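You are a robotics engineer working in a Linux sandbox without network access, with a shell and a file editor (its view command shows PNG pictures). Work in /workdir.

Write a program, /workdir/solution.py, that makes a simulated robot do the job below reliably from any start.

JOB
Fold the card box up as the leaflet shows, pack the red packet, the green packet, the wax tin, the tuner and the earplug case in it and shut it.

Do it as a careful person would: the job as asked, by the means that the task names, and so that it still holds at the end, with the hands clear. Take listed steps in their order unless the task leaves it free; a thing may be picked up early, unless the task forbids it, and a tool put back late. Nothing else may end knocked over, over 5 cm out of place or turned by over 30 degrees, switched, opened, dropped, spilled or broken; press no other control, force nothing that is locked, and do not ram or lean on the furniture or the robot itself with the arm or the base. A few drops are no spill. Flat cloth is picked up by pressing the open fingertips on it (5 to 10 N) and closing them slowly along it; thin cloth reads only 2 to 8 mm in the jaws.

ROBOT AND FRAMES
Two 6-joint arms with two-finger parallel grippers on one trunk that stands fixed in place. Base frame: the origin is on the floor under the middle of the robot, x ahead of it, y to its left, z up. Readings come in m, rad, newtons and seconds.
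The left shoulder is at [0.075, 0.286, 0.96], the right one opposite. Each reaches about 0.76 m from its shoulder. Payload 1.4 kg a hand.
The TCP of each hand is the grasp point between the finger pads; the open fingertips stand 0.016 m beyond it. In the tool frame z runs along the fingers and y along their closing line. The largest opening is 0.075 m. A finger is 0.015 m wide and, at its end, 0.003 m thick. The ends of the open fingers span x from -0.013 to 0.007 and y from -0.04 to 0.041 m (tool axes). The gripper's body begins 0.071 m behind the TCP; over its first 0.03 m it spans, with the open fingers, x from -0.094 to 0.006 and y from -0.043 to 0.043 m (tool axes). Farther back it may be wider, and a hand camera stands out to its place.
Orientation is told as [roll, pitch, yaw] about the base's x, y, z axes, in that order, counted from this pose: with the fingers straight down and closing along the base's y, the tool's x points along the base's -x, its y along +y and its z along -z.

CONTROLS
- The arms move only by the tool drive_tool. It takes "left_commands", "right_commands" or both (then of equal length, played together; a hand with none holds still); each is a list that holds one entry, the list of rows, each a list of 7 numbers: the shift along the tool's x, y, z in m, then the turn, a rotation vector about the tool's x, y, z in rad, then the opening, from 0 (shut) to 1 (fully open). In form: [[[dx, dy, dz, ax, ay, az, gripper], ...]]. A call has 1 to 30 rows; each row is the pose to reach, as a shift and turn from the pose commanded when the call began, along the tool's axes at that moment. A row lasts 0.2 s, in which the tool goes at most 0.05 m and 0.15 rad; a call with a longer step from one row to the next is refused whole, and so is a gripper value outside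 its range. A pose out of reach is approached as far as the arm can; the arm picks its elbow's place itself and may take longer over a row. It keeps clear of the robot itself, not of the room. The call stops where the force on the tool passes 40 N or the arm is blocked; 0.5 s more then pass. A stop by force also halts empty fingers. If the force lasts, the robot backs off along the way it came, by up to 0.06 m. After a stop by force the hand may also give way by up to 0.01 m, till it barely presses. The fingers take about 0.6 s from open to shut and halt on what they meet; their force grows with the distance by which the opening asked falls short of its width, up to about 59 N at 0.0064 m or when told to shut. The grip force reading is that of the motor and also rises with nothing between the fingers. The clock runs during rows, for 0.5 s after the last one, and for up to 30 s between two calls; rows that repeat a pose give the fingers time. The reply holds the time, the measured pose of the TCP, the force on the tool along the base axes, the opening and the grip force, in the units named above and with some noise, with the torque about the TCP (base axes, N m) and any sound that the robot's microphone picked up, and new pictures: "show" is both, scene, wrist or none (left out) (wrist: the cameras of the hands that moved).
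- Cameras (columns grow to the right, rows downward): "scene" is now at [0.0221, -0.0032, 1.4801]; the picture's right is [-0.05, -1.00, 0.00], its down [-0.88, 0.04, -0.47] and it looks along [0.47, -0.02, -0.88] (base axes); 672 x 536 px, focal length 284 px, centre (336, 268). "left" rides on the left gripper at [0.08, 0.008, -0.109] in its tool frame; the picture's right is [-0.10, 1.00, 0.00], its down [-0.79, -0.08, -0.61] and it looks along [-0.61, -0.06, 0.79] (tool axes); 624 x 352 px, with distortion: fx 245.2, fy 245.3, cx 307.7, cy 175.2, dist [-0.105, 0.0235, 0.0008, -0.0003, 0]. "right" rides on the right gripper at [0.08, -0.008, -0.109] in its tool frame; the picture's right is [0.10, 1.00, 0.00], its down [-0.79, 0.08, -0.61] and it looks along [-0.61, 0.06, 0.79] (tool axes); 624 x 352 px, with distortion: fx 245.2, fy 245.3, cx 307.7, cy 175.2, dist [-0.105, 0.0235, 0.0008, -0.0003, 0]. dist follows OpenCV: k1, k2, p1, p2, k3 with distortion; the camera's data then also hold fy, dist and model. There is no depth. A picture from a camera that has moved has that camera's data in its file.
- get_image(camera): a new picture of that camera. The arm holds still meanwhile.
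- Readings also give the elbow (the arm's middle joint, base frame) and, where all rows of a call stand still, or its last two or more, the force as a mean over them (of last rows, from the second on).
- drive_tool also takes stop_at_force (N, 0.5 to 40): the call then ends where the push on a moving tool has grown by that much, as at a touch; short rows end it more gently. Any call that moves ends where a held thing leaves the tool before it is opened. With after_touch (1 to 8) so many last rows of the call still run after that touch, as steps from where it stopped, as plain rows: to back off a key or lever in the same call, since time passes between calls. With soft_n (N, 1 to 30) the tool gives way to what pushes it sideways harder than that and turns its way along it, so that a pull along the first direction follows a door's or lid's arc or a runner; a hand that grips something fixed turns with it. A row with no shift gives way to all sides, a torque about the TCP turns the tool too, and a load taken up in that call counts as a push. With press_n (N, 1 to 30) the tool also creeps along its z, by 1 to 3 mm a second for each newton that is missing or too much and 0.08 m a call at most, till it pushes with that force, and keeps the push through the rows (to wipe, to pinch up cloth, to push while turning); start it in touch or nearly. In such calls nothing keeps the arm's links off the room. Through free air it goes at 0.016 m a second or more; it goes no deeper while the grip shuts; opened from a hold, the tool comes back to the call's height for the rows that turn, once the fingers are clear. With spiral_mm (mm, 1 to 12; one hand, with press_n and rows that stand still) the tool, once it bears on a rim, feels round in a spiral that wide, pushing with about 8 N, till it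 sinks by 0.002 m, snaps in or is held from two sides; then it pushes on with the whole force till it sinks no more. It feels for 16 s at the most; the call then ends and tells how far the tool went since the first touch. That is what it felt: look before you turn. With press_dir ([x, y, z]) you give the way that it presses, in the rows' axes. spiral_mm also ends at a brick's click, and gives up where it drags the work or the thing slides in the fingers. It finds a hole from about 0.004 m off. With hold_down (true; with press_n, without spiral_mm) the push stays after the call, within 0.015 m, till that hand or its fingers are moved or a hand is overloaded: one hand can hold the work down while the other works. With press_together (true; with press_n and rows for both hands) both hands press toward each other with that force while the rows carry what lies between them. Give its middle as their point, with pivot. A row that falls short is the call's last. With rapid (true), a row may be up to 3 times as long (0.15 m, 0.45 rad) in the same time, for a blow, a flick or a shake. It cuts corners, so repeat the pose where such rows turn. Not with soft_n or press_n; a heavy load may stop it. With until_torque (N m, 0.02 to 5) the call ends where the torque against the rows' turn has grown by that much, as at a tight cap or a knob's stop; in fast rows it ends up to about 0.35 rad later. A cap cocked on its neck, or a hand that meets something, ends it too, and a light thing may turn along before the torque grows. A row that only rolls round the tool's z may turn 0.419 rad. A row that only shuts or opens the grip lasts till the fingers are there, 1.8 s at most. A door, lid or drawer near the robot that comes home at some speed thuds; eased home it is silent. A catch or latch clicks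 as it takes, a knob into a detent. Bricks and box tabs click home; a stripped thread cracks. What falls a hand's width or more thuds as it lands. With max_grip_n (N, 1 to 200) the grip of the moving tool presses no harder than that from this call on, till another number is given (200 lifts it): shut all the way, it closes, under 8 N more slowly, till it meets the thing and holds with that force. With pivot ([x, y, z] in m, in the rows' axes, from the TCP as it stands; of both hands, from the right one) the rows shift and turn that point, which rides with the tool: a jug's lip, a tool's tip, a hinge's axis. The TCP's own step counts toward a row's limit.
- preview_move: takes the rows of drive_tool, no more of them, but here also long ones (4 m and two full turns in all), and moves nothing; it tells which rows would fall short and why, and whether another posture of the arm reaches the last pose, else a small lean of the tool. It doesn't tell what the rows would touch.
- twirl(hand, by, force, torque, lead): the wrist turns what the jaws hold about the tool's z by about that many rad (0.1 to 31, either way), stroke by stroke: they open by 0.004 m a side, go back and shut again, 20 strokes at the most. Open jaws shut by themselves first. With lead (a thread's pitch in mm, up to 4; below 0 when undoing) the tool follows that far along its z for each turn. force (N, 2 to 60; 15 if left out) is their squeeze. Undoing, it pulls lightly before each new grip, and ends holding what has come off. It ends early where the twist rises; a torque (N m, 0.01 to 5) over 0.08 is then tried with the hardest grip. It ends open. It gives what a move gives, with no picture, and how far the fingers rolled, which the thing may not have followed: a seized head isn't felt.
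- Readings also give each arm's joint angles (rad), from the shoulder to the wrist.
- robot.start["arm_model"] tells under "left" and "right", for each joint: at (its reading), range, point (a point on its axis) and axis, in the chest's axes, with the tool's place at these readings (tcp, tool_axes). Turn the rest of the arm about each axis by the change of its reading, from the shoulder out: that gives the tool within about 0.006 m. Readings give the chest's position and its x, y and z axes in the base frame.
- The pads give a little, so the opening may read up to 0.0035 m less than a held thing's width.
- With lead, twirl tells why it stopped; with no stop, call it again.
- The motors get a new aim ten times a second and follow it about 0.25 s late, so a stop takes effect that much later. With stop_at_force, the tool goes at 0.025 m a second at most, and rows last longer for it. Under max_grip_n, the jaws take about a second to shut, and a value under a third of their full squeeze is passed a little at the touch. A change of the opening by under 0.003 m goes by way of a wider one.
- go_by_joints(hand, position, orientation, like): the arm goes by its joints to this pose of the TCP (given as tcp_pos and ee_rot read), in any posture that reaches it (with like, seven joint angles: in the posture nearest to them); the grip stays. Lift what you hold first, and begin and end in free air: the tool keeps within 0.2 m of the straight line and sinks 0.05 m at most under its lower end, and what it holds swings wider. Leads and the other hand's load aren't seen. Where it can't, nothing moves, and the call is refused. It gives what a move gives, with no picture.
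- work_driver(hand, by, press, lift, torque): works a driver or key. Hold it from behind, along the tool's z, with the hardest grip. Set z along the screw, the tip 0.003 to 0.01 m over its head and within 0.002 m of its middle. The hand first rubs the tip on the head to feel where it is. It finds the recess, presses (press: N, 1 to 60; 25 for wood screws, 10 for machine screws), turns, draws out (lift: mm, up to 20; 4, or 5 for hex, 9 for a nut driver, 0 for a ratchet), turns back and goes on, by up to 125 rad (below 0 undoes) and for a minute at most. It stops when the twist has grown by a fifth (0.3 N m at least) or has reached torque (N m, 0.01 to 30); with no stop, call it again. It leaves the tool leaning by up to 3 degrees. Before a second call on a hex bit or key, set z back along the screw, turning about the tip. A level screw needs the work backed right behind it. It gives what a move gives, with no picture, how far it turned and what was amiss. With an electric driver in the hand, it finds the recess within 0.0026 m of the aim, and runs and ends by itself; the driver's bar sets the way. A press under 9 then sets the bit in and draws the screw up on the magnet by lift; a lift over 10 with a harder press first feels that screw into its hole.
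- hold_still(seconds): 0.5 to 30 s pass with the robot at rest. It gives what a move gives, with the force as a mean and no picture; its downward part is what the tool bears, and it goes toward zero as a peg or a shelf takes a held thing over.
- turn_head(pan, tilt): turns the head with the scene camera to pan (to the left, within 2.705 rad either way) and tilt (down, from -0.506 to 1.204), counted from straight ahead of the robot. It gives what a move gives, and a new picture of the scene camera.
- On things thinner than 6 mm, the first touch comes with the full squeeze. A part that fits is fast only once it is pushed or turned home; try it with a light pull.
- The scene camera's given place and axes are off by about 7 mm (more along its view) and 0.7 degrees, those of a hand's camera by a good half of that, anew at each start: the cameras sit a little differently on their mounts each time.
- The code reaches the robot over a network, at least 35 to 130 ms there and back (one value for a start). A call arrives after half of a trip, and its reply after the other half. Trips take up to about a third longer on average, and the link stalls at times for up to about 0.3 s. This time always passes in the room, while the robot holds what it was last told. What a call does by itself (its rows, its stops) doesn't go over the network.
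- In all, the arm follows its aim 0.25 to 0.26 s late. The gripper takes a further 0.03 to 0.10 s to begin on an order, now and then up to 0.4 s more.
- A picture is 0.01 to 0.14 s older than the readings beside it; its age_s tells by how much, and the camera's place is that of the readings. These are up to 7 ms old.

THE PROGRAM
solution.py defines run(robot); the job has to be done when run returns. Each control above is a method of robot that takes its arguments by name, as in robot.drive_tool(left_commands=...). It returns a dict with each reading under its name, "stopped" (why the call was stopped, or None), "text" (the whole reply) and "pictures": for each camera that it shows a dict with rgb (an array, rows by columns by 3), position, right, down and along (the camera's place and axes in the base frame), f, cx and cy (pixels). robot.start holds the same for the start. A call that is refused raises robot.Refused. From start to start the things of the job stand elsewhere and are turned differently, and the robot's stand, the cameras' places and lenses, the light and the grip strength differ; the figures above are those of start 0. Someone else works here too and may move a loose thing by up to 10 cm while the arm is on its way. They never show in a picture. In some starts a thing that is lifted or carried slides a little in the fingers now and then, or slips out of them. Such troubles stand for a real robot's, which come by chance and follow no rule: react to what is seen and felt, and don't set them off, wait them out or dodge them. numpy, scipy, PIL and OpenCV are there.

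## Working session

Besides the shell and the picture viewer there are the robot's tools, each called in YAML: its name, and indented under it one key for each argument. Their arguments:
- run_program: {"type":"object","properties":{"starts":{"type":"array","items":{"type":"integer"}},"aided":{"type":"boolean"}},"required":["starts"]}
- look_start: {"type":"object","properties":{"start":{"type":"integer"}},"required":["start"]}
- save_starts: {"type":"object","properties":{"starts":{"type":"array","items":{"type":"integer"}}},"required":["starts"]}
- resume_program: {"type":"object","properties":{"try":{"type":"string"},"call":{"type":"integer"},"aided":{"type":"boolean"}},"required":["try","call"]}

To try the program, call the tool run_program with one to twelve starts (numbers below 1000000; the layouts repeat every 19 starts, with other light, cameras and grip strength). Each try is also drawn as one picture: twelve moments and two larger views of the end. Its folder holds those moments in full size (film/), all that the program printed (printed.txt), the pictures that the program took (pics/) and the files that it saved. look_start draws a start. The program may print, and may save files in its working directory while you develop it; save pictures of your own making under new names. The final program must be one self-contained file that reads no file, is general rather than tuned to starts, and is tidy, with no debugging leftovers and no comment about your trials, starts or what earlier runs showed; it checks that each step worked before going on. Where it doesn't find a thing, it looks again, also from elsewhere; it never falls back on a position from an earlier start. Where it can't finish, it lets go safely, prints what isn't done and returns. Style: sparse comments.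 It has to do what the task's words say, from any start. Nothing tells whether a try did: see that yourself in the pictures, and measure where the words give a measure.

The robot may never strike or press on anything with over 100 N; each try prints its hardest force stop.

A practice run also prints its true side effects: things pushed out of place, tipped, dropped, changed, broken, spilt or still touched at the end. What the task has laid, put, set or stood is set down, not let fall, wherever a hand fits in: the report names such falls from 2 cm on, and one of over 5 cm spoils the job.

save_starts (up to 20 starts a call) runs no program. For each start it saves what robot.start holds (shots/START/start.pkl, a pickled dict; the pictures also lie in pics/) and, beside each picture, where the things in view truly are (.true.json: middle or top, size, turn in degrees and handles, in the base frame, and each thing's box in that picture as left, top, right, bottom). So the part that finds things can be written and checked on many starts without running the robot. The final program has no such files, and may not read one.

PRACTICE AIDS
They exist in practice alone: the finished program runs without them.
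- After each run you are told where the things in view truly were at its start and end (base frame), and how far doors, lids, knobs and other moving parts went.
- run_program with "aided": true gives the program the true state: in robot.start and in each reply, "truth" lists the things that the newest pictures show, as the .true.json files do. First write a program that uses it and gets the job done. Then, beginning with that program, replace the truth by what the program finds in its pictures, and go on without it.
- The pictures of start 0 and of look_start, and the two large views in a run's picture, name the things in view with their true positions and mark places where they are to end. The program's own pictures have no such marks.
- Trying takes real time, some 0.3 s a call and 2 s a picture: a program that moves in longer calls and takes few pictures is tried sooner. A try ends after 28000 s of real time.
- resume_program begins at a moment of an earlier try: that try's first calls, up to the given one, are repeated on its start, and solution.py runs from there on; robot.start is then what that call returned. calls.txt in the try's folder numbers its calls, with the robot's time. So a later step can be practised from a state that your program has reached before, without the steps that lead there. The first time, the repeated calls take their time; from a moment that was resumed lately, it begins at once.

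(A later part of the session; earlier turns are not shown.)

```bash
cd /workdir && ls -R runs/002_start0 | head -80; cat runs/002_start0/calls.txt | cut -c1-200; head -3 runs/002_start0/printed.txt | cut -c1-1500;  grep -v -E "^(right|chest|head|\[)" runs/002_start0/printed.txt | grep -v -E "torque|gap|gripper_force|elbow|wrist_force|allow" | cut -c1-300
```

```text
runs/002_start0:
calls.txt
film
film.png
pics
printed.txt
solution.py

runs/002_start0/film:
00_0s.png
01_4s.png
02_4s.png
03_9s.png
04_14s.png
05_21s.png
06_21s.png
07_29s.png
08_37s.png
09_40s.png
10_40s.png
11_40s.png

runs/002_start0/pics:
000_left.json
000_left.png
000_right.json
000_right.png
000_scene.json
000_scene.png
001_scene.json
001_scene.png
002_left.json
002_left.png
003_left.json
003_left.png
004_left.json
004_left.png
006_left.json
006_left.png
007_left.json
007_left.png
009_left.json
009_left.png
010_left.json
010_left.png
011_left.json
011_left.png
012_left.json
012_left.png
014_left.json
014_left.png
015_left.json
015_left.png
016_left.json
016_left.png
017_left.json
017_left.png
019_left.json
019_left.png
020_left.json
020_left.png
021_left.json
021_left.png
024_scene.json
024_scene.png
1 3.6 s drive_tool
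2 5.4 s drive_tool
3 7.2 s drive_tool
4 8.9 s drive_tool
5 10.7 s drive_tool
6 14.1 s drive_tool
7 15.7 s drive_tool
8 17.3 s drive_tool
9 18.9 s drive_tool
10 21.5 s drive_tool
11 23.1 s drive_tool
12 24.6 s drive_tool
13 26.2 s drive_tool
14 28.8 s drive_tool
15 30.4 s drive_tool
16 32.0 s drive_tool
17 33.6 s drive_tool
18 36.8 s drive_tool
19 39.5 s drive_tool
/workdir/runs/002_start0 3.13.15 (main, Aug  5 2026, 12:25:43) [GCC 15.3.0] ['Refused', '__class__', '__delattr__', '__dict__', '__dir__', '__doc__', '__eq__', '__firstlineno__', '__format__', '__ge__', '__getattr__', '__getattribute__', '__getstate__', '__gt__', '__hash__', '__init__', '__init_subclass__', '__le__', '__lt__', '__module__', '__ne__', '__new__', '__reduce__', '__reduce_ex__', '__repr__', '__setattr__', '__sizeof__', '__static_attributes__', '__str__', '__subclasshook__', '__weakref__', '_answer', '_n', 'start']
left [0.3, 0.55, 0.95] t: 3.6
left_tcp_pos: [0.297, 0.5507, 0.9497]
/workdir/runs/002_start0 3.13.15 (main, Aug  5 2026, 12:25:43) [GCC 15.3.0] ['Refused', '__class__', '__delattr__', '__dict__', '__dir__', '__doc__', '__eq__', '__firstlineno__', '__format__', '__ge__', '__getattr__', '__getattribute__', '__getstate__', '__gt__', '__hash__', '__init__', '__init_subc
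left [0.3, 0.55, 0.95] t: 3.6
left_tcp_pos: [0.297, 0.5507, 0.9497]
left_ee_rot: [0.012, 0.005, 0.005]
left_mean force: [-3.61, -2.68, -1.69]
left_joint angles: [-0.723, 0.405, 0.0, 1.457, 1.276, 1.583, -0.717]
left [0.55, 0.17, 0.95] t: 5.4
left_tcp_pos: [0.4177, 0.3706, 0.949]
left_ee_rot: [0.0, 0.131, 0.004]
left_joint angles: [-0.166, 0.684, 0.0, 1.059, 1.527, 1.592, -0.161]
left hand out of reach, approached as far as the arm can: row 6 (row 6: joint 4 at its end (1 is at the shoulder); short by 0.01 m and 0.017 rad)
left [0.62, 0.17, 0.85] t: 7.2
left_tcp_pos: [0.5036, 0.3697, 0.8654]
left_ee_rot: [0.009, -0.168, -0.003]
left_mean force: [-0.39, 0.42, 0.81]
left_joint angles: [-0.147, 0.766, 0.0, 1.206, 1.002, 1.555, -0.15]
left [0.5, 0.17, 0.8] t: 8.9
left_tcp_pos: [0.3946, 0.3652, 0.7932]
left_ee_rot: [-0.003, 0.134, 0.002]
left_mean force: [1.63, -0.45, 0.1]
left_joint angles: [-0.164, 0.745, 0.0, 1.6, 0.929, 1.588, -0.161]
left [0.35, 0.17, 0.8] t: 10.7
left_tcp_pos: [0.2456, 0.3679, 0.7673]
left_ee_rot: [-0.005, 0.139, 0.002]
left_mean force: [2.46, -0.2, -1.33]
left_joint angles: [-0.267, 0.401, 0.0, 2.351, 0.525, 1.602, -0.264]
left [0.76, 0.28, 0.97] t: 14.1
left_tcp_pos: [0.62, 0.4771, 1.0034]
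left_ee_rot: [0.009, -1.061, -0.009]
left_mean force: [-3.64, -1.83, -0.63]
left_joint angles: [-0.386, 0.543, 0.0, 1.367, 0.202, 1.237, -0.199]
left [0.76, 0.18, 0.97] t: 15.7
left_tcp_pos: [0.6233, 0.378, 0.9999]
left_ee_rot: [-0.001, -1.059, -0.005]
left_mean force: [3.8, 0.78, 0.44]
left_joint angles: [-0.178, 0.447, 0.0, 1.531, 0.113, 1.41, -0.091]
left [0.76, 0.08, 0.97] t: 17.3
left_tcp_pos: [0.623, 0.2783, 0.9992]
left_ee_rot: [0.0, -1.056, -0.007]
left_mean force: [1.64, -0.25, 0.15]
left_joint angles: [0.047, 0.421, 0.0, 1.571, 0.094, 1.606, 0.019]
left [0.76, 0.0, 0.97] t: 18.9
left_tcp_pos: [0.6203, 0.1993, 1.004]
left_ee_rot: [-0.002, -1.071, -0.003]
left_mean force: [-2.72, 0.72, -0.96]
left_joint angles: [0.225, 0.443, 0.0, 1.527, 0.11, 1.763, 0.108]
left [0.76, 0.28, 0.88] t: 21.5
left_tcp_pos: [0.6345, 0.4774, 0.9157]
left_ee_rot: [0.002, -1.066, 0.003]
left_mean force: [-3.54, -1.71, -0.19]
left_joint angles: [-0.374, 0.679, 0.0, 1.513, -0.086, 1.25, -0.185]
left [0.76, 0.18, 0.88] t: 23.1
left_tcp_pos: [0.6377, 0.3774, 0.9109]
left_ee_rot: [-0.002, -1.059, -0.005]
left_mean force: [4.87, 0.72, -0.35]
left_joint angles: [-0.171, 0.604, 0.0, 1.658, -0.173, 1.415, -0.087]
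left [0.76, 0.08, 0.88] t: 24.6
left_tcp_pos: [0.6371, 0.2778, 0.9119]
left_ee_rot: [0.002, -1.056, -0.009]
left_mean force: [1.71, 0.03, -0.07]
left_joint angles: [0.047, 0.579, 0.0, 1.695, -0.188, 1.606, 0.019]
left [0.76, 0.0, 0.88] t: 26.2
left_tcp_pos: [0.6377, 0.1979, 0.9172]
left_ee_rot: [-0.002, -1.07, -0.004]
left_mean force: [-3.52, 0.49, -0.11]
left_joint angles: [0.22, 0.606, 0.0, 1.637, -0.162, 1.758, 0.105]
left [0.76, 0.28, 0.82] t: 28.8
left_tcp_pos: [0.6482, 0.4785, 0.8575]
left_ee_rot: [0.003, -1.07, 0.002]
left_mean force: [-5.62, -1.83, 1.05]
left_joint angles: [-0.367, 0.826, 0.0, 1.508, -0.234, 1.257, -0.182]
left [0.76, 0.18, 0.82] t: 30.4
left_tcp_pos: [0.6481, 0.3778, 0.8517]
left_ee_rot: [-0.002, -1.059, -0.005]
left_mean force: [4.74, 1.32, -1.2]
left_joint angles: [-0.168, 0.752, 0.0, 1.67, -0.333, 1.417, -0.086]
left [0.76, 0.08, 0.82] t: 32.0
left_tcp_pos: [0.6477, 0.2771, 0.8507]
left_ee_rot: [0.0, -1.056, -0.007]
left_mean force: [0.99, -0.25, -0.12]
left_joint angles: [0.047, 0.735, 0.0, 1.707, -0.356, 1.606, 0.019]
left [0.76, 0.0, 0.82] t: 33.6
left_tcp_pos: [0.6477, 0.1995, 0.8593]
left_ee_rot: [-0.004, -1.072, -0.004]
left_mean force: [-4.93, 0.96, 0.52]
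left_joint angles: [0.213, 0.745, 0.0, 1.656, -0.323, 1.751, 0.101]
left [0.5, 0.3, 0.95] t: 36.8
left_tcp_pos: [0.3702, 0.4974, 0.9412]
left_ee_rot: [-0.004, -0.164, 0.005]
left_mean force: [-4.47, -2.72, -2.09]
left_joint angles: [-0.546, 0.387, 0.0, 1.496, 1.119, 1.484, -0.536]
left [0.3, 0.55, 0.95] t: 39.5
left_tcp_pos: [0.1694, 0.7475, 0.909]
left_ee_rot: [0.005, -0.161, 0.005]
left_mean force: [-1.51, -6.42, -1.45]
left_joint angles: [-1.295, 0.796, 0.0, 0.977, 1.319, 1.417, -1.286]
```

View /workdir/runs/002_start0/film.png

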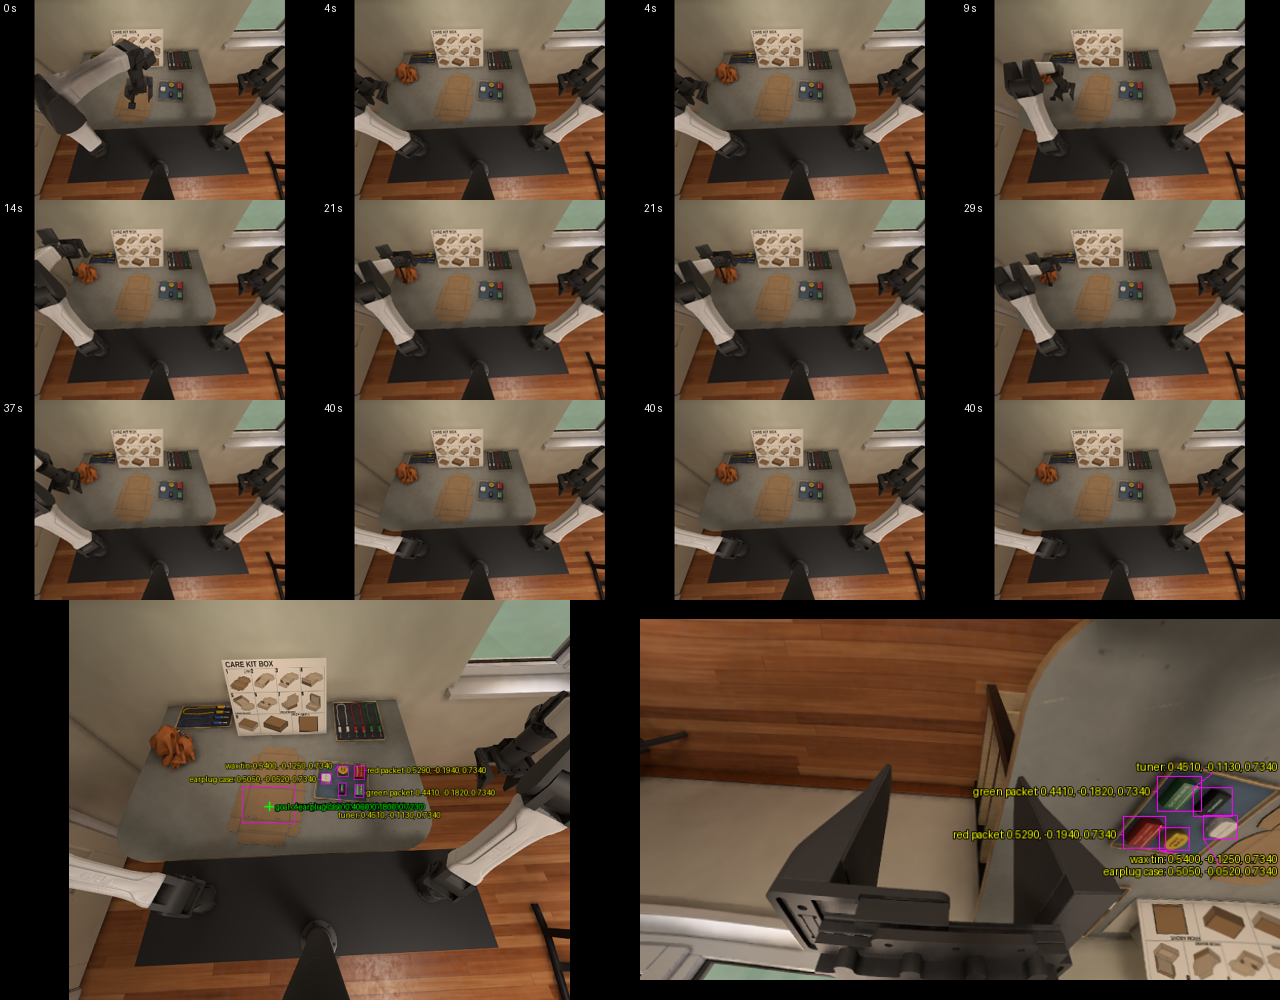

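```bash
cd /workdir && python3 -c "
import pickle,numpy as np
np.set_printoptions(suppress=True,precision=4,linewidth=200)
for i in range(0,8):
  d=pickle.load(open(f'shots/{i}/start.pkl','rb'))
  for h in ('left','right'):
    m=d['arm_model'][h]; P=np.array(m['point']);A=np.array(m['axis']);T=np.array(m['tool_axes']).T
    W=P[5]+A[5]*((P[6]-P[5])@A[5])
    u=P[3]-P[1];f=P[4]-P[3];w=W-P[4]
    r=np.cross(A[1],[0,0,1])
    el=lambda v: np.arctan2(v@r,v[2])
    q=m['at']
    print(h,P[0],np.array([np.hypot(*(P[1]-P[0])[:2]),P[1][2],np.linalg.norm(u),np.linalg.norm(f),np.linalg.norm(w),(W-P[0])@A[1]]),T.T@(m['tcp']-W),np.array([np.arctan2(r[1],r[0])/q[0],el(u)-q[1],el(f)-el(u)-q[3],(el(w)-el(f)-q[4])%(2*np.pi),np.arcsin(T[:,2]@A[1]),q[5]-np.pi/2, np.arctan2(np.cross(r,-T[:,0])[2],-r@T[:,0])/q[6]]))
"
```

```text
left [ 0.06    0.3    -0.0409] [0.02   0.     0.264  0.2522 0.0739 0.    ] [ 0.044  -0.      0.1664] [-1.      0.0001 -0.24    0.2398 -0.007  -0.007   1.0001]
right [ 0.06   -0.3    -0.0409] [0.02   0.     0.264  0.2523 0.074  0.    ] [0.0441 0.     0.1662] [ 1.     -0.     -0.2402  0.2394 -0.0088  0.0089 -0.9999]
left [ 0.06    0.3    -0.0409] [ 0.02    0.      0.2639  0.2523  0.0739 -0.    ] [0.044  0.     0.1663] [-1.      0.     -0.2401  0.2403  0.0033  0.0033  1.0001]
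right [ 0.06   -0.3    -0.0409] [ 0.02    0.      0.264   0.2523  0.074  -0.    ] [0.044  0.0001 0.1662] [ 0.9938 -0.0002 -0.2399  0.2397  0.0064 -0.0065 -1.0016]
left [ 0.06    0.3    -0.0409] [ 0.02    0.      0.264   0.2523  0.0741 -0.    ] [0.044  0.     0.1663] [-1.0001 -0.0002 -0.2401  0.2406 -0.0036 -0.0035  0.9999]
right [ 0.06   -0.3    -0.0409] [0.02   0.     0.264  0.2522 0.074  0.    ] [ 0.044  -0.0001  0.1663] [ 0.9999  0.0001 -0.2406  0.24    0.0041 -0.004  -1.    ]
left [ 0.06    0.3    -0.0409] [ 0.02    0.      0.264   0.2523  0.074  -0.    ] [ 0.044  -0.      0.1663] [-0.9999 -0.0001 -0.24    0.24   -0.0053 -0.0052  0.9999]
right [ 0.06   -0.3    -0.0409] [ 0.02    0.      0.264   0.2522  0.074  -0.    ] [ 0.044  -0.      0.1663] [ 1.0001  0.0002 -0.2404  0.2403  0.0035 -0.0035 -1.0001]
left [ 0.06    0.3    -0.0409] [0.02   0.     0.264  0.2523 0.074  0.    ] [ 0.044  -0.      0.1663] [-1.     -0.0001 -0.24    0.2399  0.0043  0.0044  0.9999]
right [ 0.06   -0.3    -0.0409] [ 0.02    0.      0.264   0.2523  0.074  -0.    ] [0.044  0.0001 0.1664] [ 1.     -0.0001 -0.2402  0.2404 -0.0134  0.0133 -1.    ]
left [ 0.06    0.3    -0.0409] [0.02   0.     0.264  0.2523 0.074  0.    ] [ 0.044  -0.      0.1663] [-1.0001  0.0001 -0.24    0.2398 -0.005  -0.0049  0.9998]
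right [ 0.06   -0.3    -0.0409] [ 0.02    0.      0.264   0.2523  0.0741 -0.    ] [ 0.044  -0.      0.1663] [ 0.9998  0.0001 -0.2402  0.2399 -0.0128  0.0127 -0.9998]
left [ 0.06    0.3    -0.0409] [ 0.02    0.      0.264   0.2523  0.074  -0.    ] [0.044  0.     0.1663] [-0.9999 -0.     -0.2404  0.2403 -0.0044 -0.0044  0.9998]
right [ 0.06   -0.3    -0.0409] [ 0.02    0.      0.264   0.2522  0.074  -0.    ] [0.044  0.     0.1663] [ 1.0001  0.0001 -0.2403  0.2404  0.0075 -0.0075 -0.9999]
left [ 0.06    0.3    -0.0409] [ 0.0199  0.      0.264   0.2523  0.074  -0.0001] [0.044  0.     0.1663] [-1.      0.0003 -0.2406  0.241  -0.0067 -0.0066  0.9999]
right [ 0.06   -0.3    -0.0409] [ 0.02    0.      0.2639  0.2523  0.074  -0.    ] [0.044  0.0001 0.1663] [ 1.0029 -0.0001 -0.2404  0.2413  0.0061 -0.0061 -1.0015]
```

```bash
cd /workdir && cat > kin.py <<'EOF'
import numpy as np
from scipy.spatial.transform import Rotation as Rot
DOWN = np.diag([-1.0, 1.0, -1.0])
UP = np.array([0.0, 0.0, 1.0])
SIDE = {'left': 1.0, 'right': -1.0}
LIMITS = np.array([[-2.583, 3.019], [-1.535, 2.059], [0.035, 3.054], [-1.535, 1.535], [0.035, 3.106], [-2.059, 2.059]])
def rpy(r): return Rot.from_euler('xyz', r).as_matrix() @ DOWN
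def to_rpy(R): return Rot.from_matrix(R @ DOWN).as_euler('xyz')
def rotv(v): return Rot.from_rotvec(np.asarray(v,float)).as_matrix()
def ik(h, p, R):
    s = SIDE[h]
    W = p - R @ [0.044, 0, 0.1663] - [0.06, 0.3 * s, 0.96]
    az = np.arctan2(W[1], W[0])
    r = np.array([np.cos(az), np.sin(az), 0]); n = np.array([-r[1], r[0], 0])
    z = R[:, 2]
    b = np.arcsin(np.clip(z @ n, -1, 1))
    a3 = np.arctan2(z @ r, z[2]) % (2 * np.pi)
    u = W @ r - 0.02 - 0.074 * np.sin(a3); v = W[2] - 0.074 * np.cos(a3)
    c = (u * u + v * v - 0.264 ** 2 - 0.2523 ** 2) / (2 * 0.264 * 0.2523)
    e = np.arccos(np.clip(c, -1, 1))
    q1 = np.arctan2(u, v) - np.arctan2(0.2523 * np.sin(e), 0.264 + 0.2523 * np.cos(e))
    q2 = e + 0.2402
    x0 = np.cos(a3) * r - np.sin(a3) * UP
    roll = np.arctan2(np.cross(x0, R[:, 0]) @ z, x0 @ R[:, 0])
    q = np.array([-s * az, q1, q2, a3 - q1 - q2, np.pi / 2 + s * b, -s * roll])
    margin = min((q - LIMITS[:, 0]).min(), (LIMITS[:, 1] - q).min(), (0.97 - c) * 2)
    return q, margin
def fk(h, q):
    s = SIDE[h]
    az = -s * q[0]
    r = np.array([np.cos(az), np.sin(az), 0]); n = np.array([-r[1], r[0], 0])
    d = lambda a: np.sin(a) * r + np.cos(a) * UP
    S = np.array([0.06, 0.3 * s, 0.96]) + 0.02 * r
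    E = S + 0.264 * d(q[1]); P = E + 0.2523 * d(q[1] + q[2] - 0.2402)
    a3 = q[1] + q[2] + q[3]
    W = P + 0.074 * d(a3)
    b = s * (q[4] - np.pi / 2)
    z = np.cos(b) * d(a3) + np.sin(b) * n
    x = rotv(-s * q[5] * z) @ d(a3 + np.pi / 2)
    R = np.c_[x, np.cross(z, x), z]
    return W + R @ [0.044, 0, 0.1663], R, (S, E, P, W)
EOF
cat > solution.py <<'EOF'
import numpy as np, os, sys
sys.path.insert(0,'/workdir')
from kin import *
np.set_printoptions(suppress=True,precision=4,linewidth=200)
def run(robot):
    s=robot.start
    cmd={h:[np.array(s[h+'_tcp_pos']),rpy(s[h+'_ee_rot'])] for h in ('left','right')}
    def go(h,p,R,g=1,show=None):
        p0,Ra=cmd[h]
        q,m=ik(h,np.array(p),R)
        if m<0.02:
            print('skip',p,q); return
        d=Ra.T@(np.array(p)-p0); w=Rot.from_matrix(Ra.T@R).as_rotvec()
        n=int(max(np.linalg.norm(d)/0.04,np.linalg.norm(w)/0.13))+1
        rows=[[*(d*k/n),*(w*k/n),g] for k in range(1,n+1)]
        rows+=[rows[-1]]*2
        kw={h+'_commands':[[[float(x) for x in r] for r in rows]]}
        if show: kw['show']=show
        r=robot.drive_tool(**kw)
        cmd[h]=[np.array(p),R]
        print(h,p,r[h+'_tcp_pos'],q-np.delete(r[h+'_joint angles'],2),r['stopped'])
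        return r
    print(robot.preview_move(left_commands=[[[0,0,0,0,0,0,1]]]))
    print(robot.preview_move(left_commands=[[[-1,0,0,0,0,0,1]]]))
    r=go('left',[0.5,0.17,0.9],rpy([0,0.3,0]),show='wrist')
    go('left',[0.62,0.17,0.85],rpy([0,0.0,0]),show='wrist')
    go('left',[0.5,0.17,0.8],rpy([0,0.3,0]),show='wrist')
    go('left',[0.35,0.17,0.8],rpy([0,0.3,0]),show='wrist')
    for z in (0.97,0.89,0.82):
        for y in (0.24,0.14,0.04):
            go('left',[0.77,y,z],rpy([0,-0.9,0]),show='wrist')
    go('left',[0.5,0.3,0.95],rpy([0,0,0]))
    r=go('left',[0.3,0.55,0.95],rpy([0,0,0]),show='scene')
EOF
```

```text
(no output)
```

run_program:
  starts: [0]
  aided: true

```text
start 0: the program ran to its end; ended at 6 s after 4 calls; force stops 0; side effects: none; picture: runs/003_start0/film.png
truly, at the start (base frame, m): card box middle [0.404, 0.181, 0.721], turned -97.0 degrees; red packet middle [0.529, -0.194, 0.734], turned 172.0 degrees; card box inside top [0.406, 0.18, 0.723], turned -97.0 degrees; green packet middle [0.441, -0.182, 0.734], turned 172.0 degrees; wax tin middle [0.54, -0.125, 0.734], turned 172.0 degrees; tuner middle [0.451, -0.113, 0.734], turned 172.0 degrees; earplug case middle [0.505, -0.052, 0.734], turned 172.0 degrees; card box right front ear middle [0.294, 0.079, 0.721], turned to -0.0 degrees (shut 90.0, open 0.0); card box wall top middle [0.285, 0.195, 0.721], turned to -0.0 degrees (shut 90.0, open 0.0); card box inner wall middle [0.26, 0.198, 0.721], turned to 0.0 degrees (shut 90.0, open 0.0); card box front wall middle [0.311, 0.192, 0.721], turned to -0.0 degrees (shut 90.0, open 0.0); card box right side middle [0.39, 0.067, 0.721], turned to 0.0 degrees (shut 90.0, open 0.0); card box right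 back ear middle [0.483, 0.056, 0.721], turned to 0.0 degrees (shut 90.0, open 0.0); card box left front ear middle [0.322, 0.306, 0.721], turned to -0.0 degrees (shut 90.0, open 0.0); card box back wall middle [0.498, 0.169, 0.721], turned to -0.0 degrees (shut 90.0, open 0.0); card box left side middle [0.418, 0.294, 0.721], turned to 0.0 degrees (shut 90.0, open 0.0)
truly, at the end (base frame, m): card box middle [0.404, 0.181, 0.721], turned -97.0 degrees; red packet middle [0.529, -0.194, 0.734], turned 172.0 degrees; card box inside top [0.406, 0.18, 0.723], turned -97.0 degrees; green packet middle [0.441, -0.182, 0.734], turned 172.0 degrees; wax tin middle [0.54, -0.125, 0.734], turned 172.0 degrees; tuner middle [0.451, -0.113, 0.734], turned 172.0 degrees; earplug case middle [0.505, -0.052, 0.734], turned 172.0 degrees; card box left front ear middle [0.322, 0.306, 0.721], turned to -0.0 degrees (shut 90.0, open 0.0); card box left side middle [0.418, 0.294, 0.721], turned to 0.0 degrees (shut 90.0, open 0.0); card box left back ear middle [0.511, 0.282, 0.721], turned to 0.0 degrees (shut 90.0, open 0.0); card box inner wall middle [0.26, 0.198, 0.721], turned to 0.0 degrees (shut 90.0, open 0.0); card box wall top middle [0.285, 0.195, 0.721], turned to -0.0 degrees (shut 90.0, open 0.0); card box front wall middle [0.311, 0.192, 0.721], turned to -0.0 degrees (shut 90.0, open 0.0); orange t-shirt middle [0.698, 0.622, 0.755], its own corners (two of the hem, then the upper outer ends) [[0.703, 0.702, 0.722], [0.721, 0.627, 0.721], [0.6, 0.605, 0.721], [0.771, 0.682, 0.723]], the middle of its top edge [0.646, 0.53, 0.722], 17% lying open
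truly, parts that move: card box right front ear turns from 90 (shut) to 0 (open) degrees: -0 at the start, -0 to -0 on the way, -0 at the end; card box wall top turns from 90 (shut) to 0 (open) degrees: -0 at the start, -0 to -0 on the way, -0 at the end; card box inner wall turns from 90 (shut) to 0 (open) degrees: 0 at the start, 0 to 0 on the way, 0 at the end; card box front wall turns from 90 (shut) to 0 (open) degrees: -0 at the start, -0 to -0 on the way, -0 at the end; card box right side turns from 90 (shut) to 0 (open) degrees: 0 at the start, 0 to 0 on the way, 0 at the end; card box right back ear turns from 90 (shut) to 0 (open) degrees: 0 at the start, 0 to 0 on the way, 0 at the end; card box left front ear turns from 90 (shut) to 0 (open) degrees: -0 at the start, -0 to -0 on the way, -0 at the end; card box back wall turns from 90 (shut) to 0 (open) degrees: -0 at the start, -0 to -0 on the way, -0 at the end
, 0.0]}, {'name': 'card box inner wall', 'centre': [0.26, 0.198, 0.721], 'handles': [[0.246, 0.2, 0.721]], 'moves': 'turns', 'axis': [0.12, 0.99, 0.0], 'pivot': [0.282, 0.196, 0.721], 'now': 0.0, 'shut_open': [90.0, 0.0]}, {'name': 'card box front wall', 'centre': [0.311, 0.192, 0.721], 'moves': 'turns', 'axis': [0.12, 0.99, 0.0], 'pivot': [0.333, 0.189, 0.721], 'now': -0.0, 'shut_open': [90.0, 0.0]}, {'name': 'card box right side', 'centre': [0.39, 0.067, 0.721], 'moves': 'turns', 'axis': [-0.99, 0.12, 0.0], 'pivot': [0.393, 0.09, 0.721], 'now': 0.0, 'shut_open': [90.0, 0.0]}, {'name': 'card box right back ear', 'centre': [0.483, 0.056, 0.721], 'handles': [[0.503, 0.058, 0.721]], 'moves': 'turns', 'axis': [-0.12, -0.99, 0.0], 'pivot': [0.458, 0.058, 0.721], 'now': 0.0, 'shut_open': [90.0, 0.0]}, {'name': 'card box left front ear', 'centre': [0.322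, 0.306, 0.721], 'handles': [[0.299, 0.299, 0.721]], 'moves': 'turns', 'axis': [0.12, 0.99, 0.0], 'pivot': [0.351, 0.303, 0.721], 'now': -0.0, 'shut_open': [90.0, 0.0]}, {'name': 'card box back wall', 'centre': [0.498, 0.169, 0.721], 'moves': 'turns', 'axis': [-0.12, -0.99, 0.0], 'pivot': [0.475, 0.172, 0.721], 'now': -0.0, 'shut_open': [90.0, 0.0]}, {'name': 'card box left side', 'centre': [0.418, 0.294, 0.721], 'moves': 'turns', 'axis': [0.99, -0.12, 0.0], 'pivot': [0.416, 0.271, 0.721], 'now': 0.0, 'shut_open': [90.0, 0.0]}], 'pictures': {}}
skip [0.5, 0.17, 0.9] [0.24   1.2923 0.2402 1.901  1.5005 0.2297]
skip [0.62, 0.17, 0.85] [0.212  1.3562 0.2402 1.5452 1.5708 0.212 ]
skip [0.5, 0.17, 0.8] [0.24   1.4677 0.2402 1.7256 1.5005 0.2297]
left [0.35, 0.17, 0.8] [0.3485, 0.1711, 0.8004] [ 0.0007  0.0101 -0.0132  0.0065 -0.0027 -0.004 ] None
skip [0.77, 0.24, 0.97] [0.0985 1.2213 0.2402 0.7825 1.6479 0.0614]
skip [0.77, 0.14, 0.97] [0.2577 1.2308 0.2402 0.787  1.7718 0.1624]
skip [0.77, 0.04, 0.97] [0.4046 1.2469 0.2402 0.7958 1.8843 0.2602]
skip [0.77, 0.24, 0.89] [0.0985 1.3598 0.2402 0.6439 1.6479 0.0614]
skip [0.77, 0.14, 0.89] [0.2577 1.3653 0.2402 0.6525 1.7718 0.1624]
skip [0.77, 0.04, 0.89] [0.4046 1.3745 0.2402 0.6682 1.8843 0.2602]
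skip [0.77, 0.24, 0.82] [0.0985 1.4883 0.2402 0.5154 1.6479 0.0614]
skip [0.77, 0.14, 0.82] [0.2577 1.4896 0.2402 0.5282 1.7718 0.1624]
skip [0.77, 0.04, 0.82] [0.4046 1.4919 0.2402 0.5508 1.8843 0.2602]
skip [0.5, 0.3, 0.95] [-0.      1.1101  0.2402  1.7913  1.5708 -0.    ]
left [0.3, 0.55, 0.95] [0.2989, 0.5497, 0.951] [ 0.0012  0.0025 -0.0015 -0.0024 -0.0052 -0.0048] None
```

```bash
cd /workdir && head -2 runs/003_start0/printed.txt | cut -c1-600; python3 - <<'EOF'
s=open('solution.py').read()
a=s.index('    print(robot.preview'); 
s=s[:a]+'''    r=go('left',[0.4,0.17,0.88],rpy([0,0.3,0]),show='wrist')
    go('left',[0.52,0.17,0.85],rpy([0,0.0,0]),show='wrist')
    go('left',[0.55,0.17,0.8],rpy([0,-0.2,0]),show='wrist')
    go('left',[0.33,0.19,0.76],rpy([0,0.3,0]),show='wrist')
    for z in (0.99,0.92,0.85):
        for y in (0.24,0.14,0.04):
            go('left',[0.72,y,z],rpy([0,-0.95,-0.2]),show='wrist')
    go('left',[0.45,0.3,0.95],rpy([0,0,0]))
    r=go('left',[0.3,0.55,0.95],rpy([0,0,0]),show='scene')
'''
open('solution.py','w').write(s)
EOF
```

```text
{'stopped': None, 'text': 'every row is in reach', 'every row is in reach': '', 'truth': [{'name': 'card box', 'centre': [0.404, 0.181, 0.721], 'size': [0.183, 0.143, 0.003], 'yaw': -97.0, 'tilt': 0, 'foot_top_z': [0.72, 0.723]}, {'name': 'red packet', 'centre': [0.529, -0.194, 0.734], 'size': [0.056, 0.04, 0.018], 'yaw': 172.0, 'tilt': 0, 'foot_top_z': [0.725, 0.743]}, {'name': 'card box inside', 'top': [0.406, 0.18, 0.723], 'size': [0.156, 0.106], 'yaw': -97.0}, {'name': 'green packet', 'centre': [0.441, -0.182, 0.734], 'size': [0.05, 0.034, 0.018], 'yaw': 172.0, 'tilt': 0, 'foot_top_z': [0.
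{'stopped': None, 'text': 'left hand would fall short: row 1 (row 1: joint 4 at its end (1 is at the shoulder); short by 0.931 m and 0.0 rad; no clear posture reaches the last pose from here)', 'left hand would fall short': 'row 1 (row 1: joint 4 at its end (1 is at the shoulder); short by 0.931 m and 0.0 rad; no clear posture reaches the last pose from here)', 'truth': [{'name': 'card box', 'centre': [0.404, 0.181, 0.721], 'size': [0.183, 0.143, 0.003], 'yaw': -97.0, 'tilt': 0, 'foot_top_z': [0.72, 0.723]}, {'name': 'red packet', 'centre': [0.529, -0.194, 0.734], 'size': [0.056, 0.04, 0.018],
```

run_program:
  starts: [0]

```text
start 0: the program ran to its end; ended at 20 s after 9 calls; force stops 0; side effects: none; picture: runs/004_start0/film.png
truly, at the start (base frame, m): card box middle [0.404, 0.181, 0.721], turned -97.0 degrees; red packet middle [0.529, -0.194, 0.734], turned 172.0 degrees; card box inside top [0.406, 0.18, 0.723], turned -97.0 degrees; green packet middle [0.441, -0.182, 0.734], turned 172.0 degrees; wax tin middle [0.54, -0.125, 0.734], turned 172.0 degrees; tuner middle [0.451, -0.113, 0.734], turned 172.0 degrees; earplug case middle [0.505, -0.052, 0.734], turned 172.0 degrees; card box right front ear middle [0.294, 0.079, 0.721], turned to -0.0 degrees (shut 90.0, open 0.0); card box wall top middle [0.285, 0.195, 0.721], turned to -0.0 degrees (shut 90.0, open 0.0); card box inner wall middle [0.26, 0.198, 0.721], turned to 0.0 degrees (shut 90.0, open 0.0); card box front wall middle [0.311, 0.192, 0.721], turned to -0.0 degrees (shut 90.0, open 0.0); card box right side middle [0.39, 0.067, 0.721], turned to 0.0 degrees (shut 90.0, open 0.0); card box right back ear middle [0.483, 0.056, 0.721], turned to 0.0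 degrees (shut 90.0, open 0.0); card box left front ear middle [0.322, 0.306, 0.721], turned to -0.0 degrees (shut 90.0, open 0.0); card box back wall middle [0.498, 0.169, 0.721], turned to -0.0 degrees (shut 90.0, open 0.0); card box left side middle [0.418, 0.294, 0.721], turned to 0.0 degrees (shut 90.0, open 0.0)
truly, at the end (base frame, m): card box middle [0.404, 0.181, 0.721], turned -97.0 degrees; red packet middle [0.529, -0.194, 0.734], turned 172.0 degrees; card box inside top [0.406, 0.18, 0.723], turned -97.0 degrees; green packet middle [0.441, -0.182, 0.734], turned 172.0 degrees; wax tin middle [0.54, -0.125, 0.734], turned 172.0 degrees; tuner middle [0.451, -0.113, 0.734], turned 172.0 degrees; earplug case middle [0.505, -0.052, 0.734], turned 172.0 degrees; card box left front ear middle [0.322, 0.306, 0.721], turned to -0.0 degrees (shut 90.0, open 0.0); card box left side middle [0.418, 0.294, 0.721], turned to 0.0 degrees (shut 90.0, open 0.0); card box left back ear middle [0.511, 0.282, 0.721], turned to 0.0 degrees (shut 90.0, open 0.0); card box inner wall middle [0.26, 0.198, 0.721], turned to 0.0 degrees (shut 90.0, open 0.0); card box wall top middle [0.285, 0.195, 0.721], turned to -0.0 degrees (shut 90.0, open 0.0); card box front wall middle [0.311, 0.192, 0.721], turned to -0.0 degrees (shut 90.0, open 0.0); orange t-shirt middle [0.698, 0.622, 0.755], its own corners (two of the hem, then the upper outer ends) [[0.703, 0.702, 0.722], [0.721, 0.627, 0.721], [0.6, 0.605, 0.721], [0.771, 0.682, 0.723]], the middle of its top edge [0.646, 0.53, 0.722], 17% lying open
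truly, parts that move: card box right front ear turns from 90 (shut) to 0 (open) degrees: -0 at the start, -0 to -0 on the way, -0 at the end; card box wall top turns from 90 (shut) to 0 (open) degrees: -0 at the start, -0 to -0 on the way, -0 at the end; card box inner wall turns from 90 (shut) to 0 (open) degrees: 0 at the start, 0 to 0 on the way, 0 at the end; card box front wall turns from 90 (shut) to 0 (open) degrees: -0 at the start, -0 to -0 on the way, -0 at the end; card box right side turns from 90 (shut) to 0 (open) degrees: 0 at the start, 0 to 0 on the way, 0 at the end; card box right back ear turns from 90 (shut) to 0 (open) degrees: 0 at the start, 0 to 0 on the way, 0 at the end; card box left front ear turns from 90 (shut) to 0 (open) degrees: -0 at the start, -0 to -0 on the way, -0 at the end; card box back wall turns from 90 (shut) to 0 (open) degrees: -0 at the start, -0 to -0 on the way, -0 at the end
left [0.4, 0.17, 0.88] [0.4012, 0.171, 0.8799] [ 0.0018  0.0085 -0.0107  0.0137 -0.0056 -0.0026] None
skip [0.52, 0.17, 0.85] [0.2524 1.3161 0.2402 1.5853 1.5708 0.2524]
left [0.55, 0.17, 0.8] [0.5496, 0.17, 0.8029] [ 0.0033  0.0043  0.0012 -0.0076  0.0048 -0.0035] None
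left [0.33, 0.19, 0.76] [0.3302, 0.1923, 0.759] [ 0.0046 -0.0026  0.0011 -0.0002 -0.0064  0.0071] None
skip [0.72, 0.24, 0.99] [ 0.069   1.161   0.2402  0.7945  1.4644 -0.0765]
skip [0.72, 0.14, 0.99] [0.2451 1.1731 0.2402 0.7788 1.6075 0.0263]
skip [0.72, 0.04, 0.99] [0.4071 1.1946 0.2402 0.7671 1.7388 0.1216]
left [0.72, 0.24, 0.92] [0.7197, 0.2374, 0.9244] [-0.004   0.0064 -0.0001 -0.0036 -0.0016 -0.0045] None
left [0.72, 0.14, 0.92] [0.7191, 0.1407, 0.9245] [ 0.0021  0.0249 -0.0373  0.0225  0.0085  0.0023] None
skip [0.72, 0.04, 0.92] [0.4071 1.3156 0.2402 0.6461 1.7388 0.1216]
left [0.72, 0.24, 0.85] [0.7201, 0.2394, 0.8446] [-0.001  -0.0159  0.0139 -0.0084 -0.0036 -0.0085] None
left [0.72, 0.14, 0.85] [0.7212, 0.1392, 0.8526] [ 0.0011  0.0007  0.0048 -0.0004  0.0085  0.0003] None
skip [0.72, 0.04, 0.85] [0.4071 1.4447 0.2402 0.517  1.7388 0.1216]
left [0.45, 0.3, 0.95] [0.4492, 0.2984, 0.9492] [-0.002   0.001  -0.0049  0.0005  0.0038 -0.005 ] None
left [0.3, 0.55, 0.95] [0.2989, 0.5516, 0.9508] [ 0.0022  0.0025 -0.0005  0.0026 -0.0072 -0.0048] None
```

```bash
cd /workdir && ls runs/004_start0/pics/*.png; cat > mont.py <<'EOF'
import sys,glob
from PIL import Image, ImageDraw
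def mont(files,out,cols=2,scale=1.0,rot=True,crop=None):
    ims=[]
    for f in files:
        im=Image.open(f).convert('RGB')
        if crop and 'scene' in f or crop and 'film' in f: im=im.crop(crop)
        if rot and ('left' in f or 'right' in f): im=im.rotate(180)
        im=im.resize((int(im.width*scale),int(im.height*scale)),Image.LANCZOS)
        ImageDraw.Draw(im).text((3,3),f.split('/')[-1],fill=(255,255,0))
        ims.append(im)
    W=max(i.width for i in ims);H=max(i.height for i in ims)
    m=Image.new('RGB',(W*cols,H*((len(ims)+cols-1)//cols)))
    for i,im in enumerate(ims): m.paste(im,((i%cols)*W,(i//cols)*H))
    m.save(out)
if __name__=='__main__':
    mont(sys.argv[3:],'/workdir/view/m.png',int(sys.argv[1]),float(sys.argv[2]))
EOF
python3 mont.py 2 1.5 $(ls runs/004_start0/pics/*left.png | tail -n +2 | head -7)
```

```text
runs/004_start0/pics/000_left.png
runs/004_start0/pics/000_right.png
runs/004_start0/pics/000_scene.png
runs/004_start0/pics/001_left.png
runs/004_start0/pics/002_left.png
runs/004_start0/pics/003_left.png
runs/004_start0/pics/005_left.png
runs/004_start0/pics/006_left.png
runs/004_start0/pics/007_left.png
runs/004_start0/pics/009_left.png
runs/004_start0/pics/011_scene.png
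```

View /workdir/view/m.png

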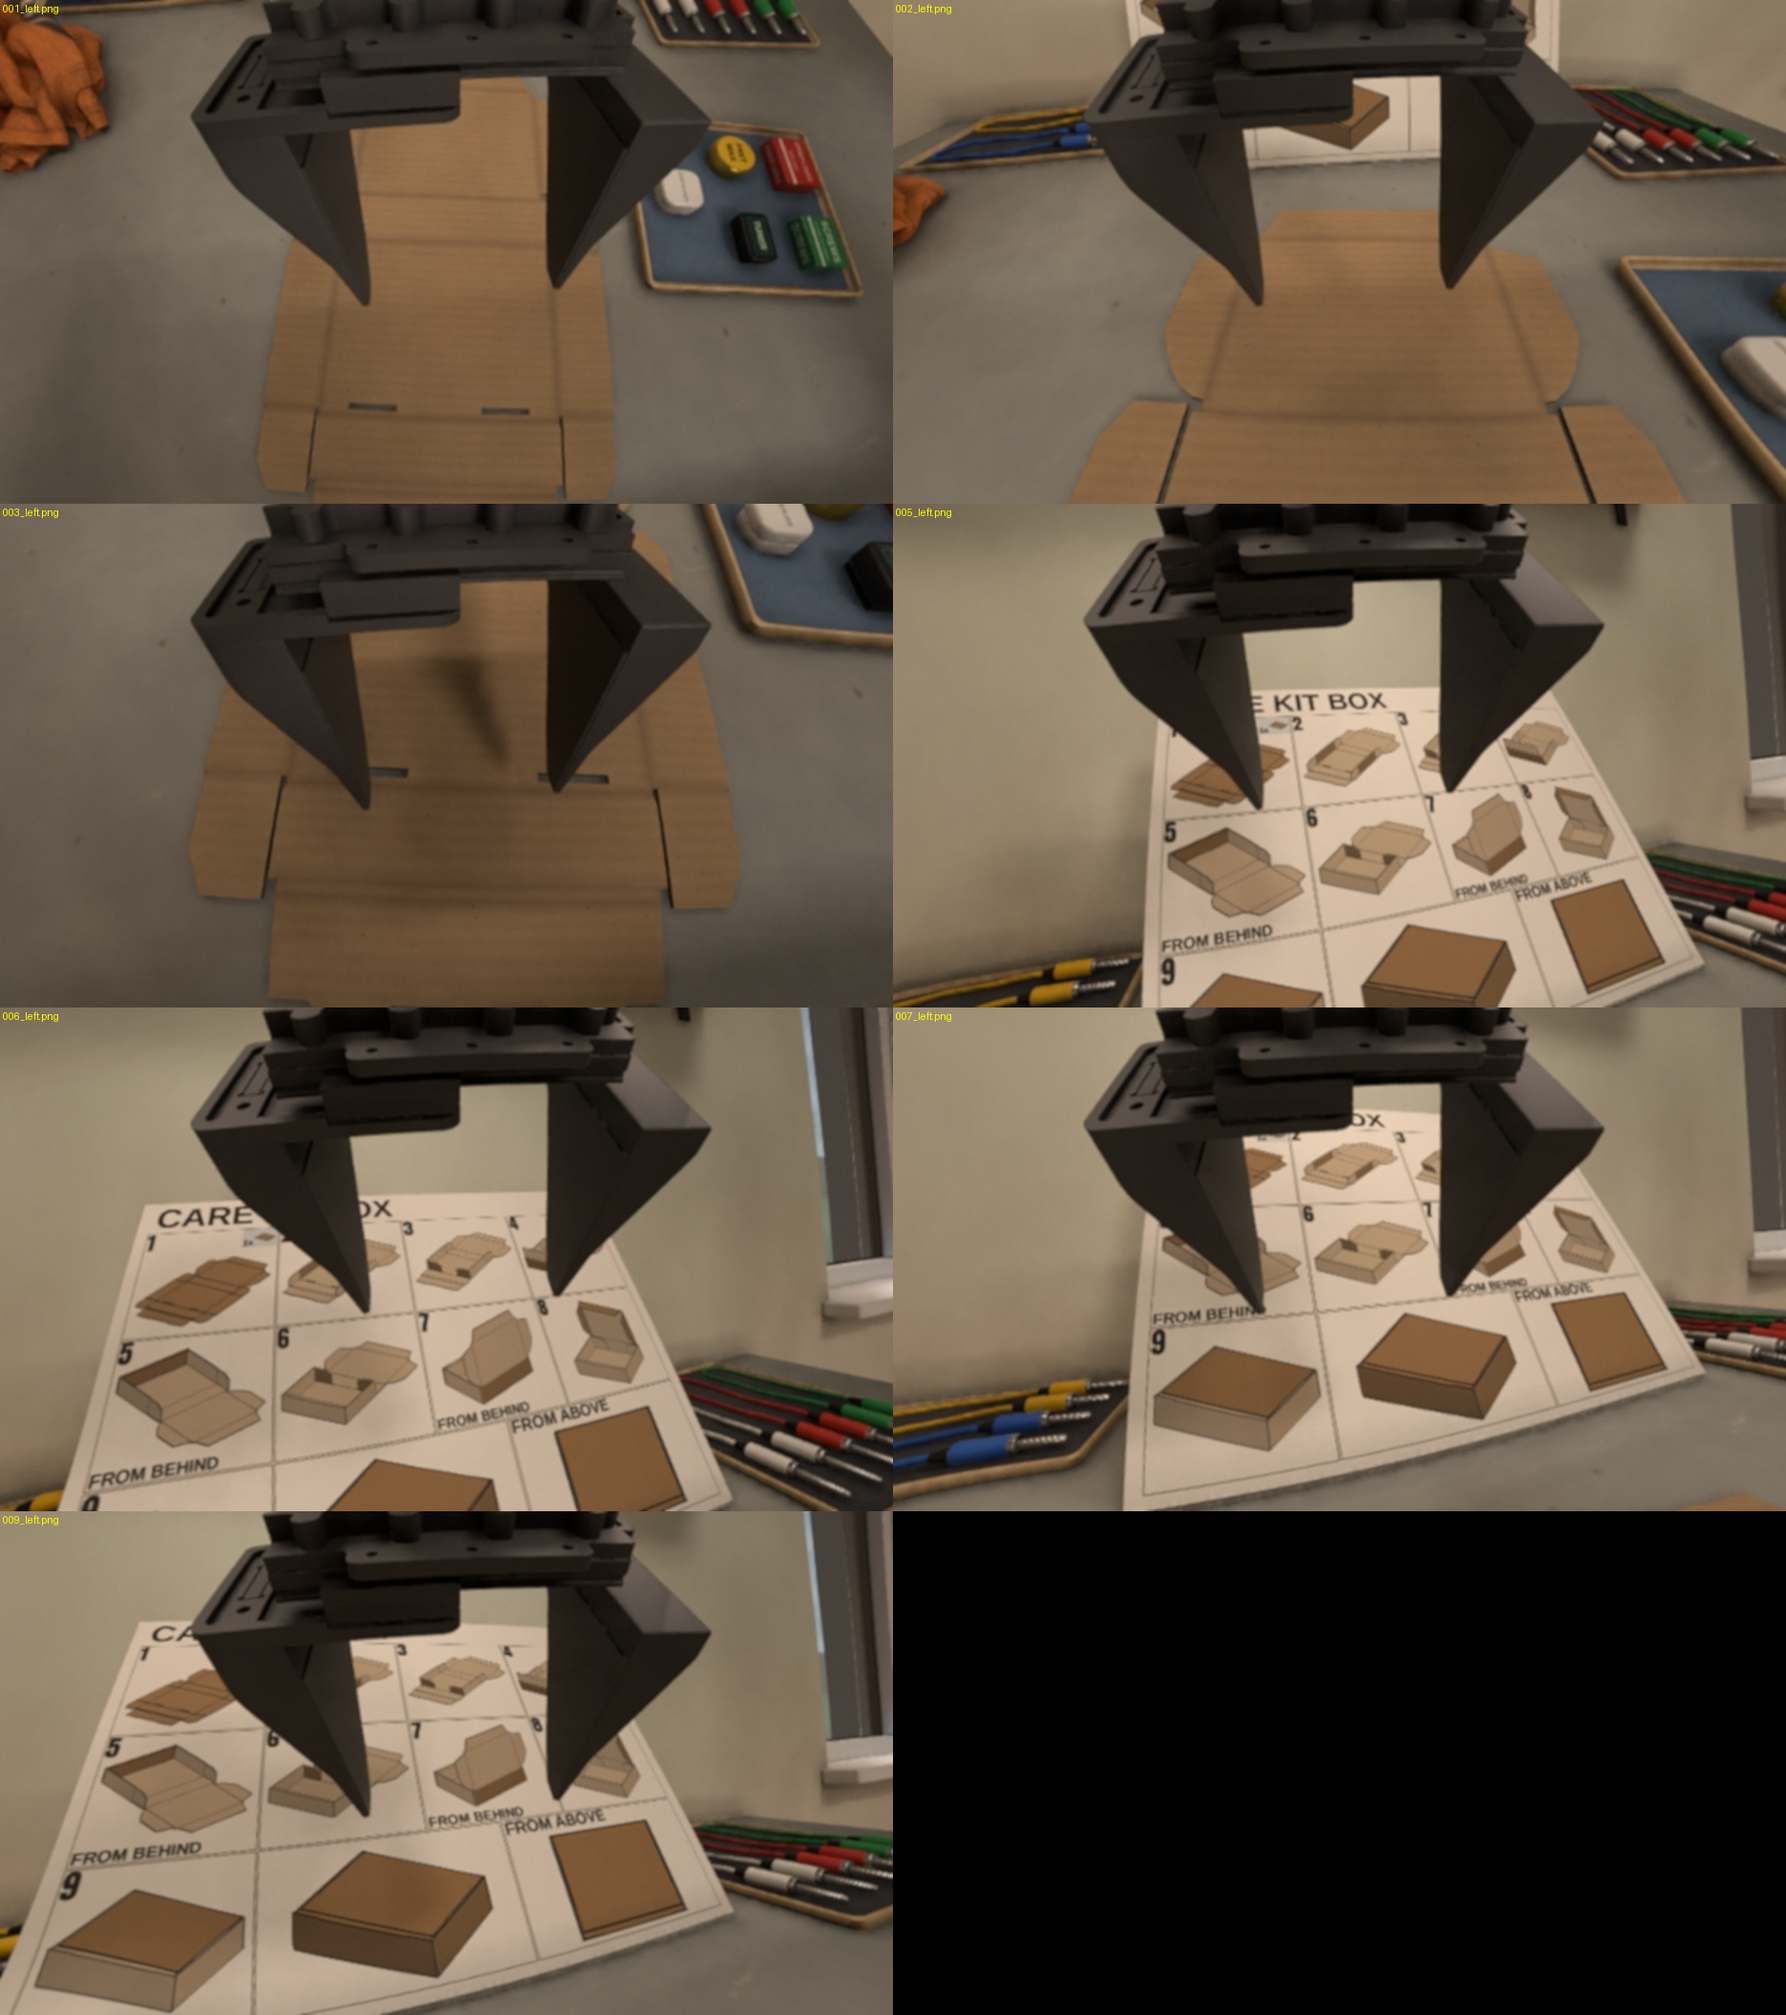

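```bash
cd /workdir && python3 -c "
from PIL import Image
a=Image.open('runs/004_start0/pics/006_left.png').rotate(180).crop((60,130,480,330)).resize((1470,700),Image.BICUBIC)
b=Image.open('runs/004_start0/pics/005_left.png').rotate(180).crop((270,135,515,270)).resize((1100,606),Image.BICUBIC)
m=Image.new('RGB',(1470,1306));m.paste(a,(0,0));m.paste(b,(0,700));m.save('view/m.png')"
```

```text
(no output)
```

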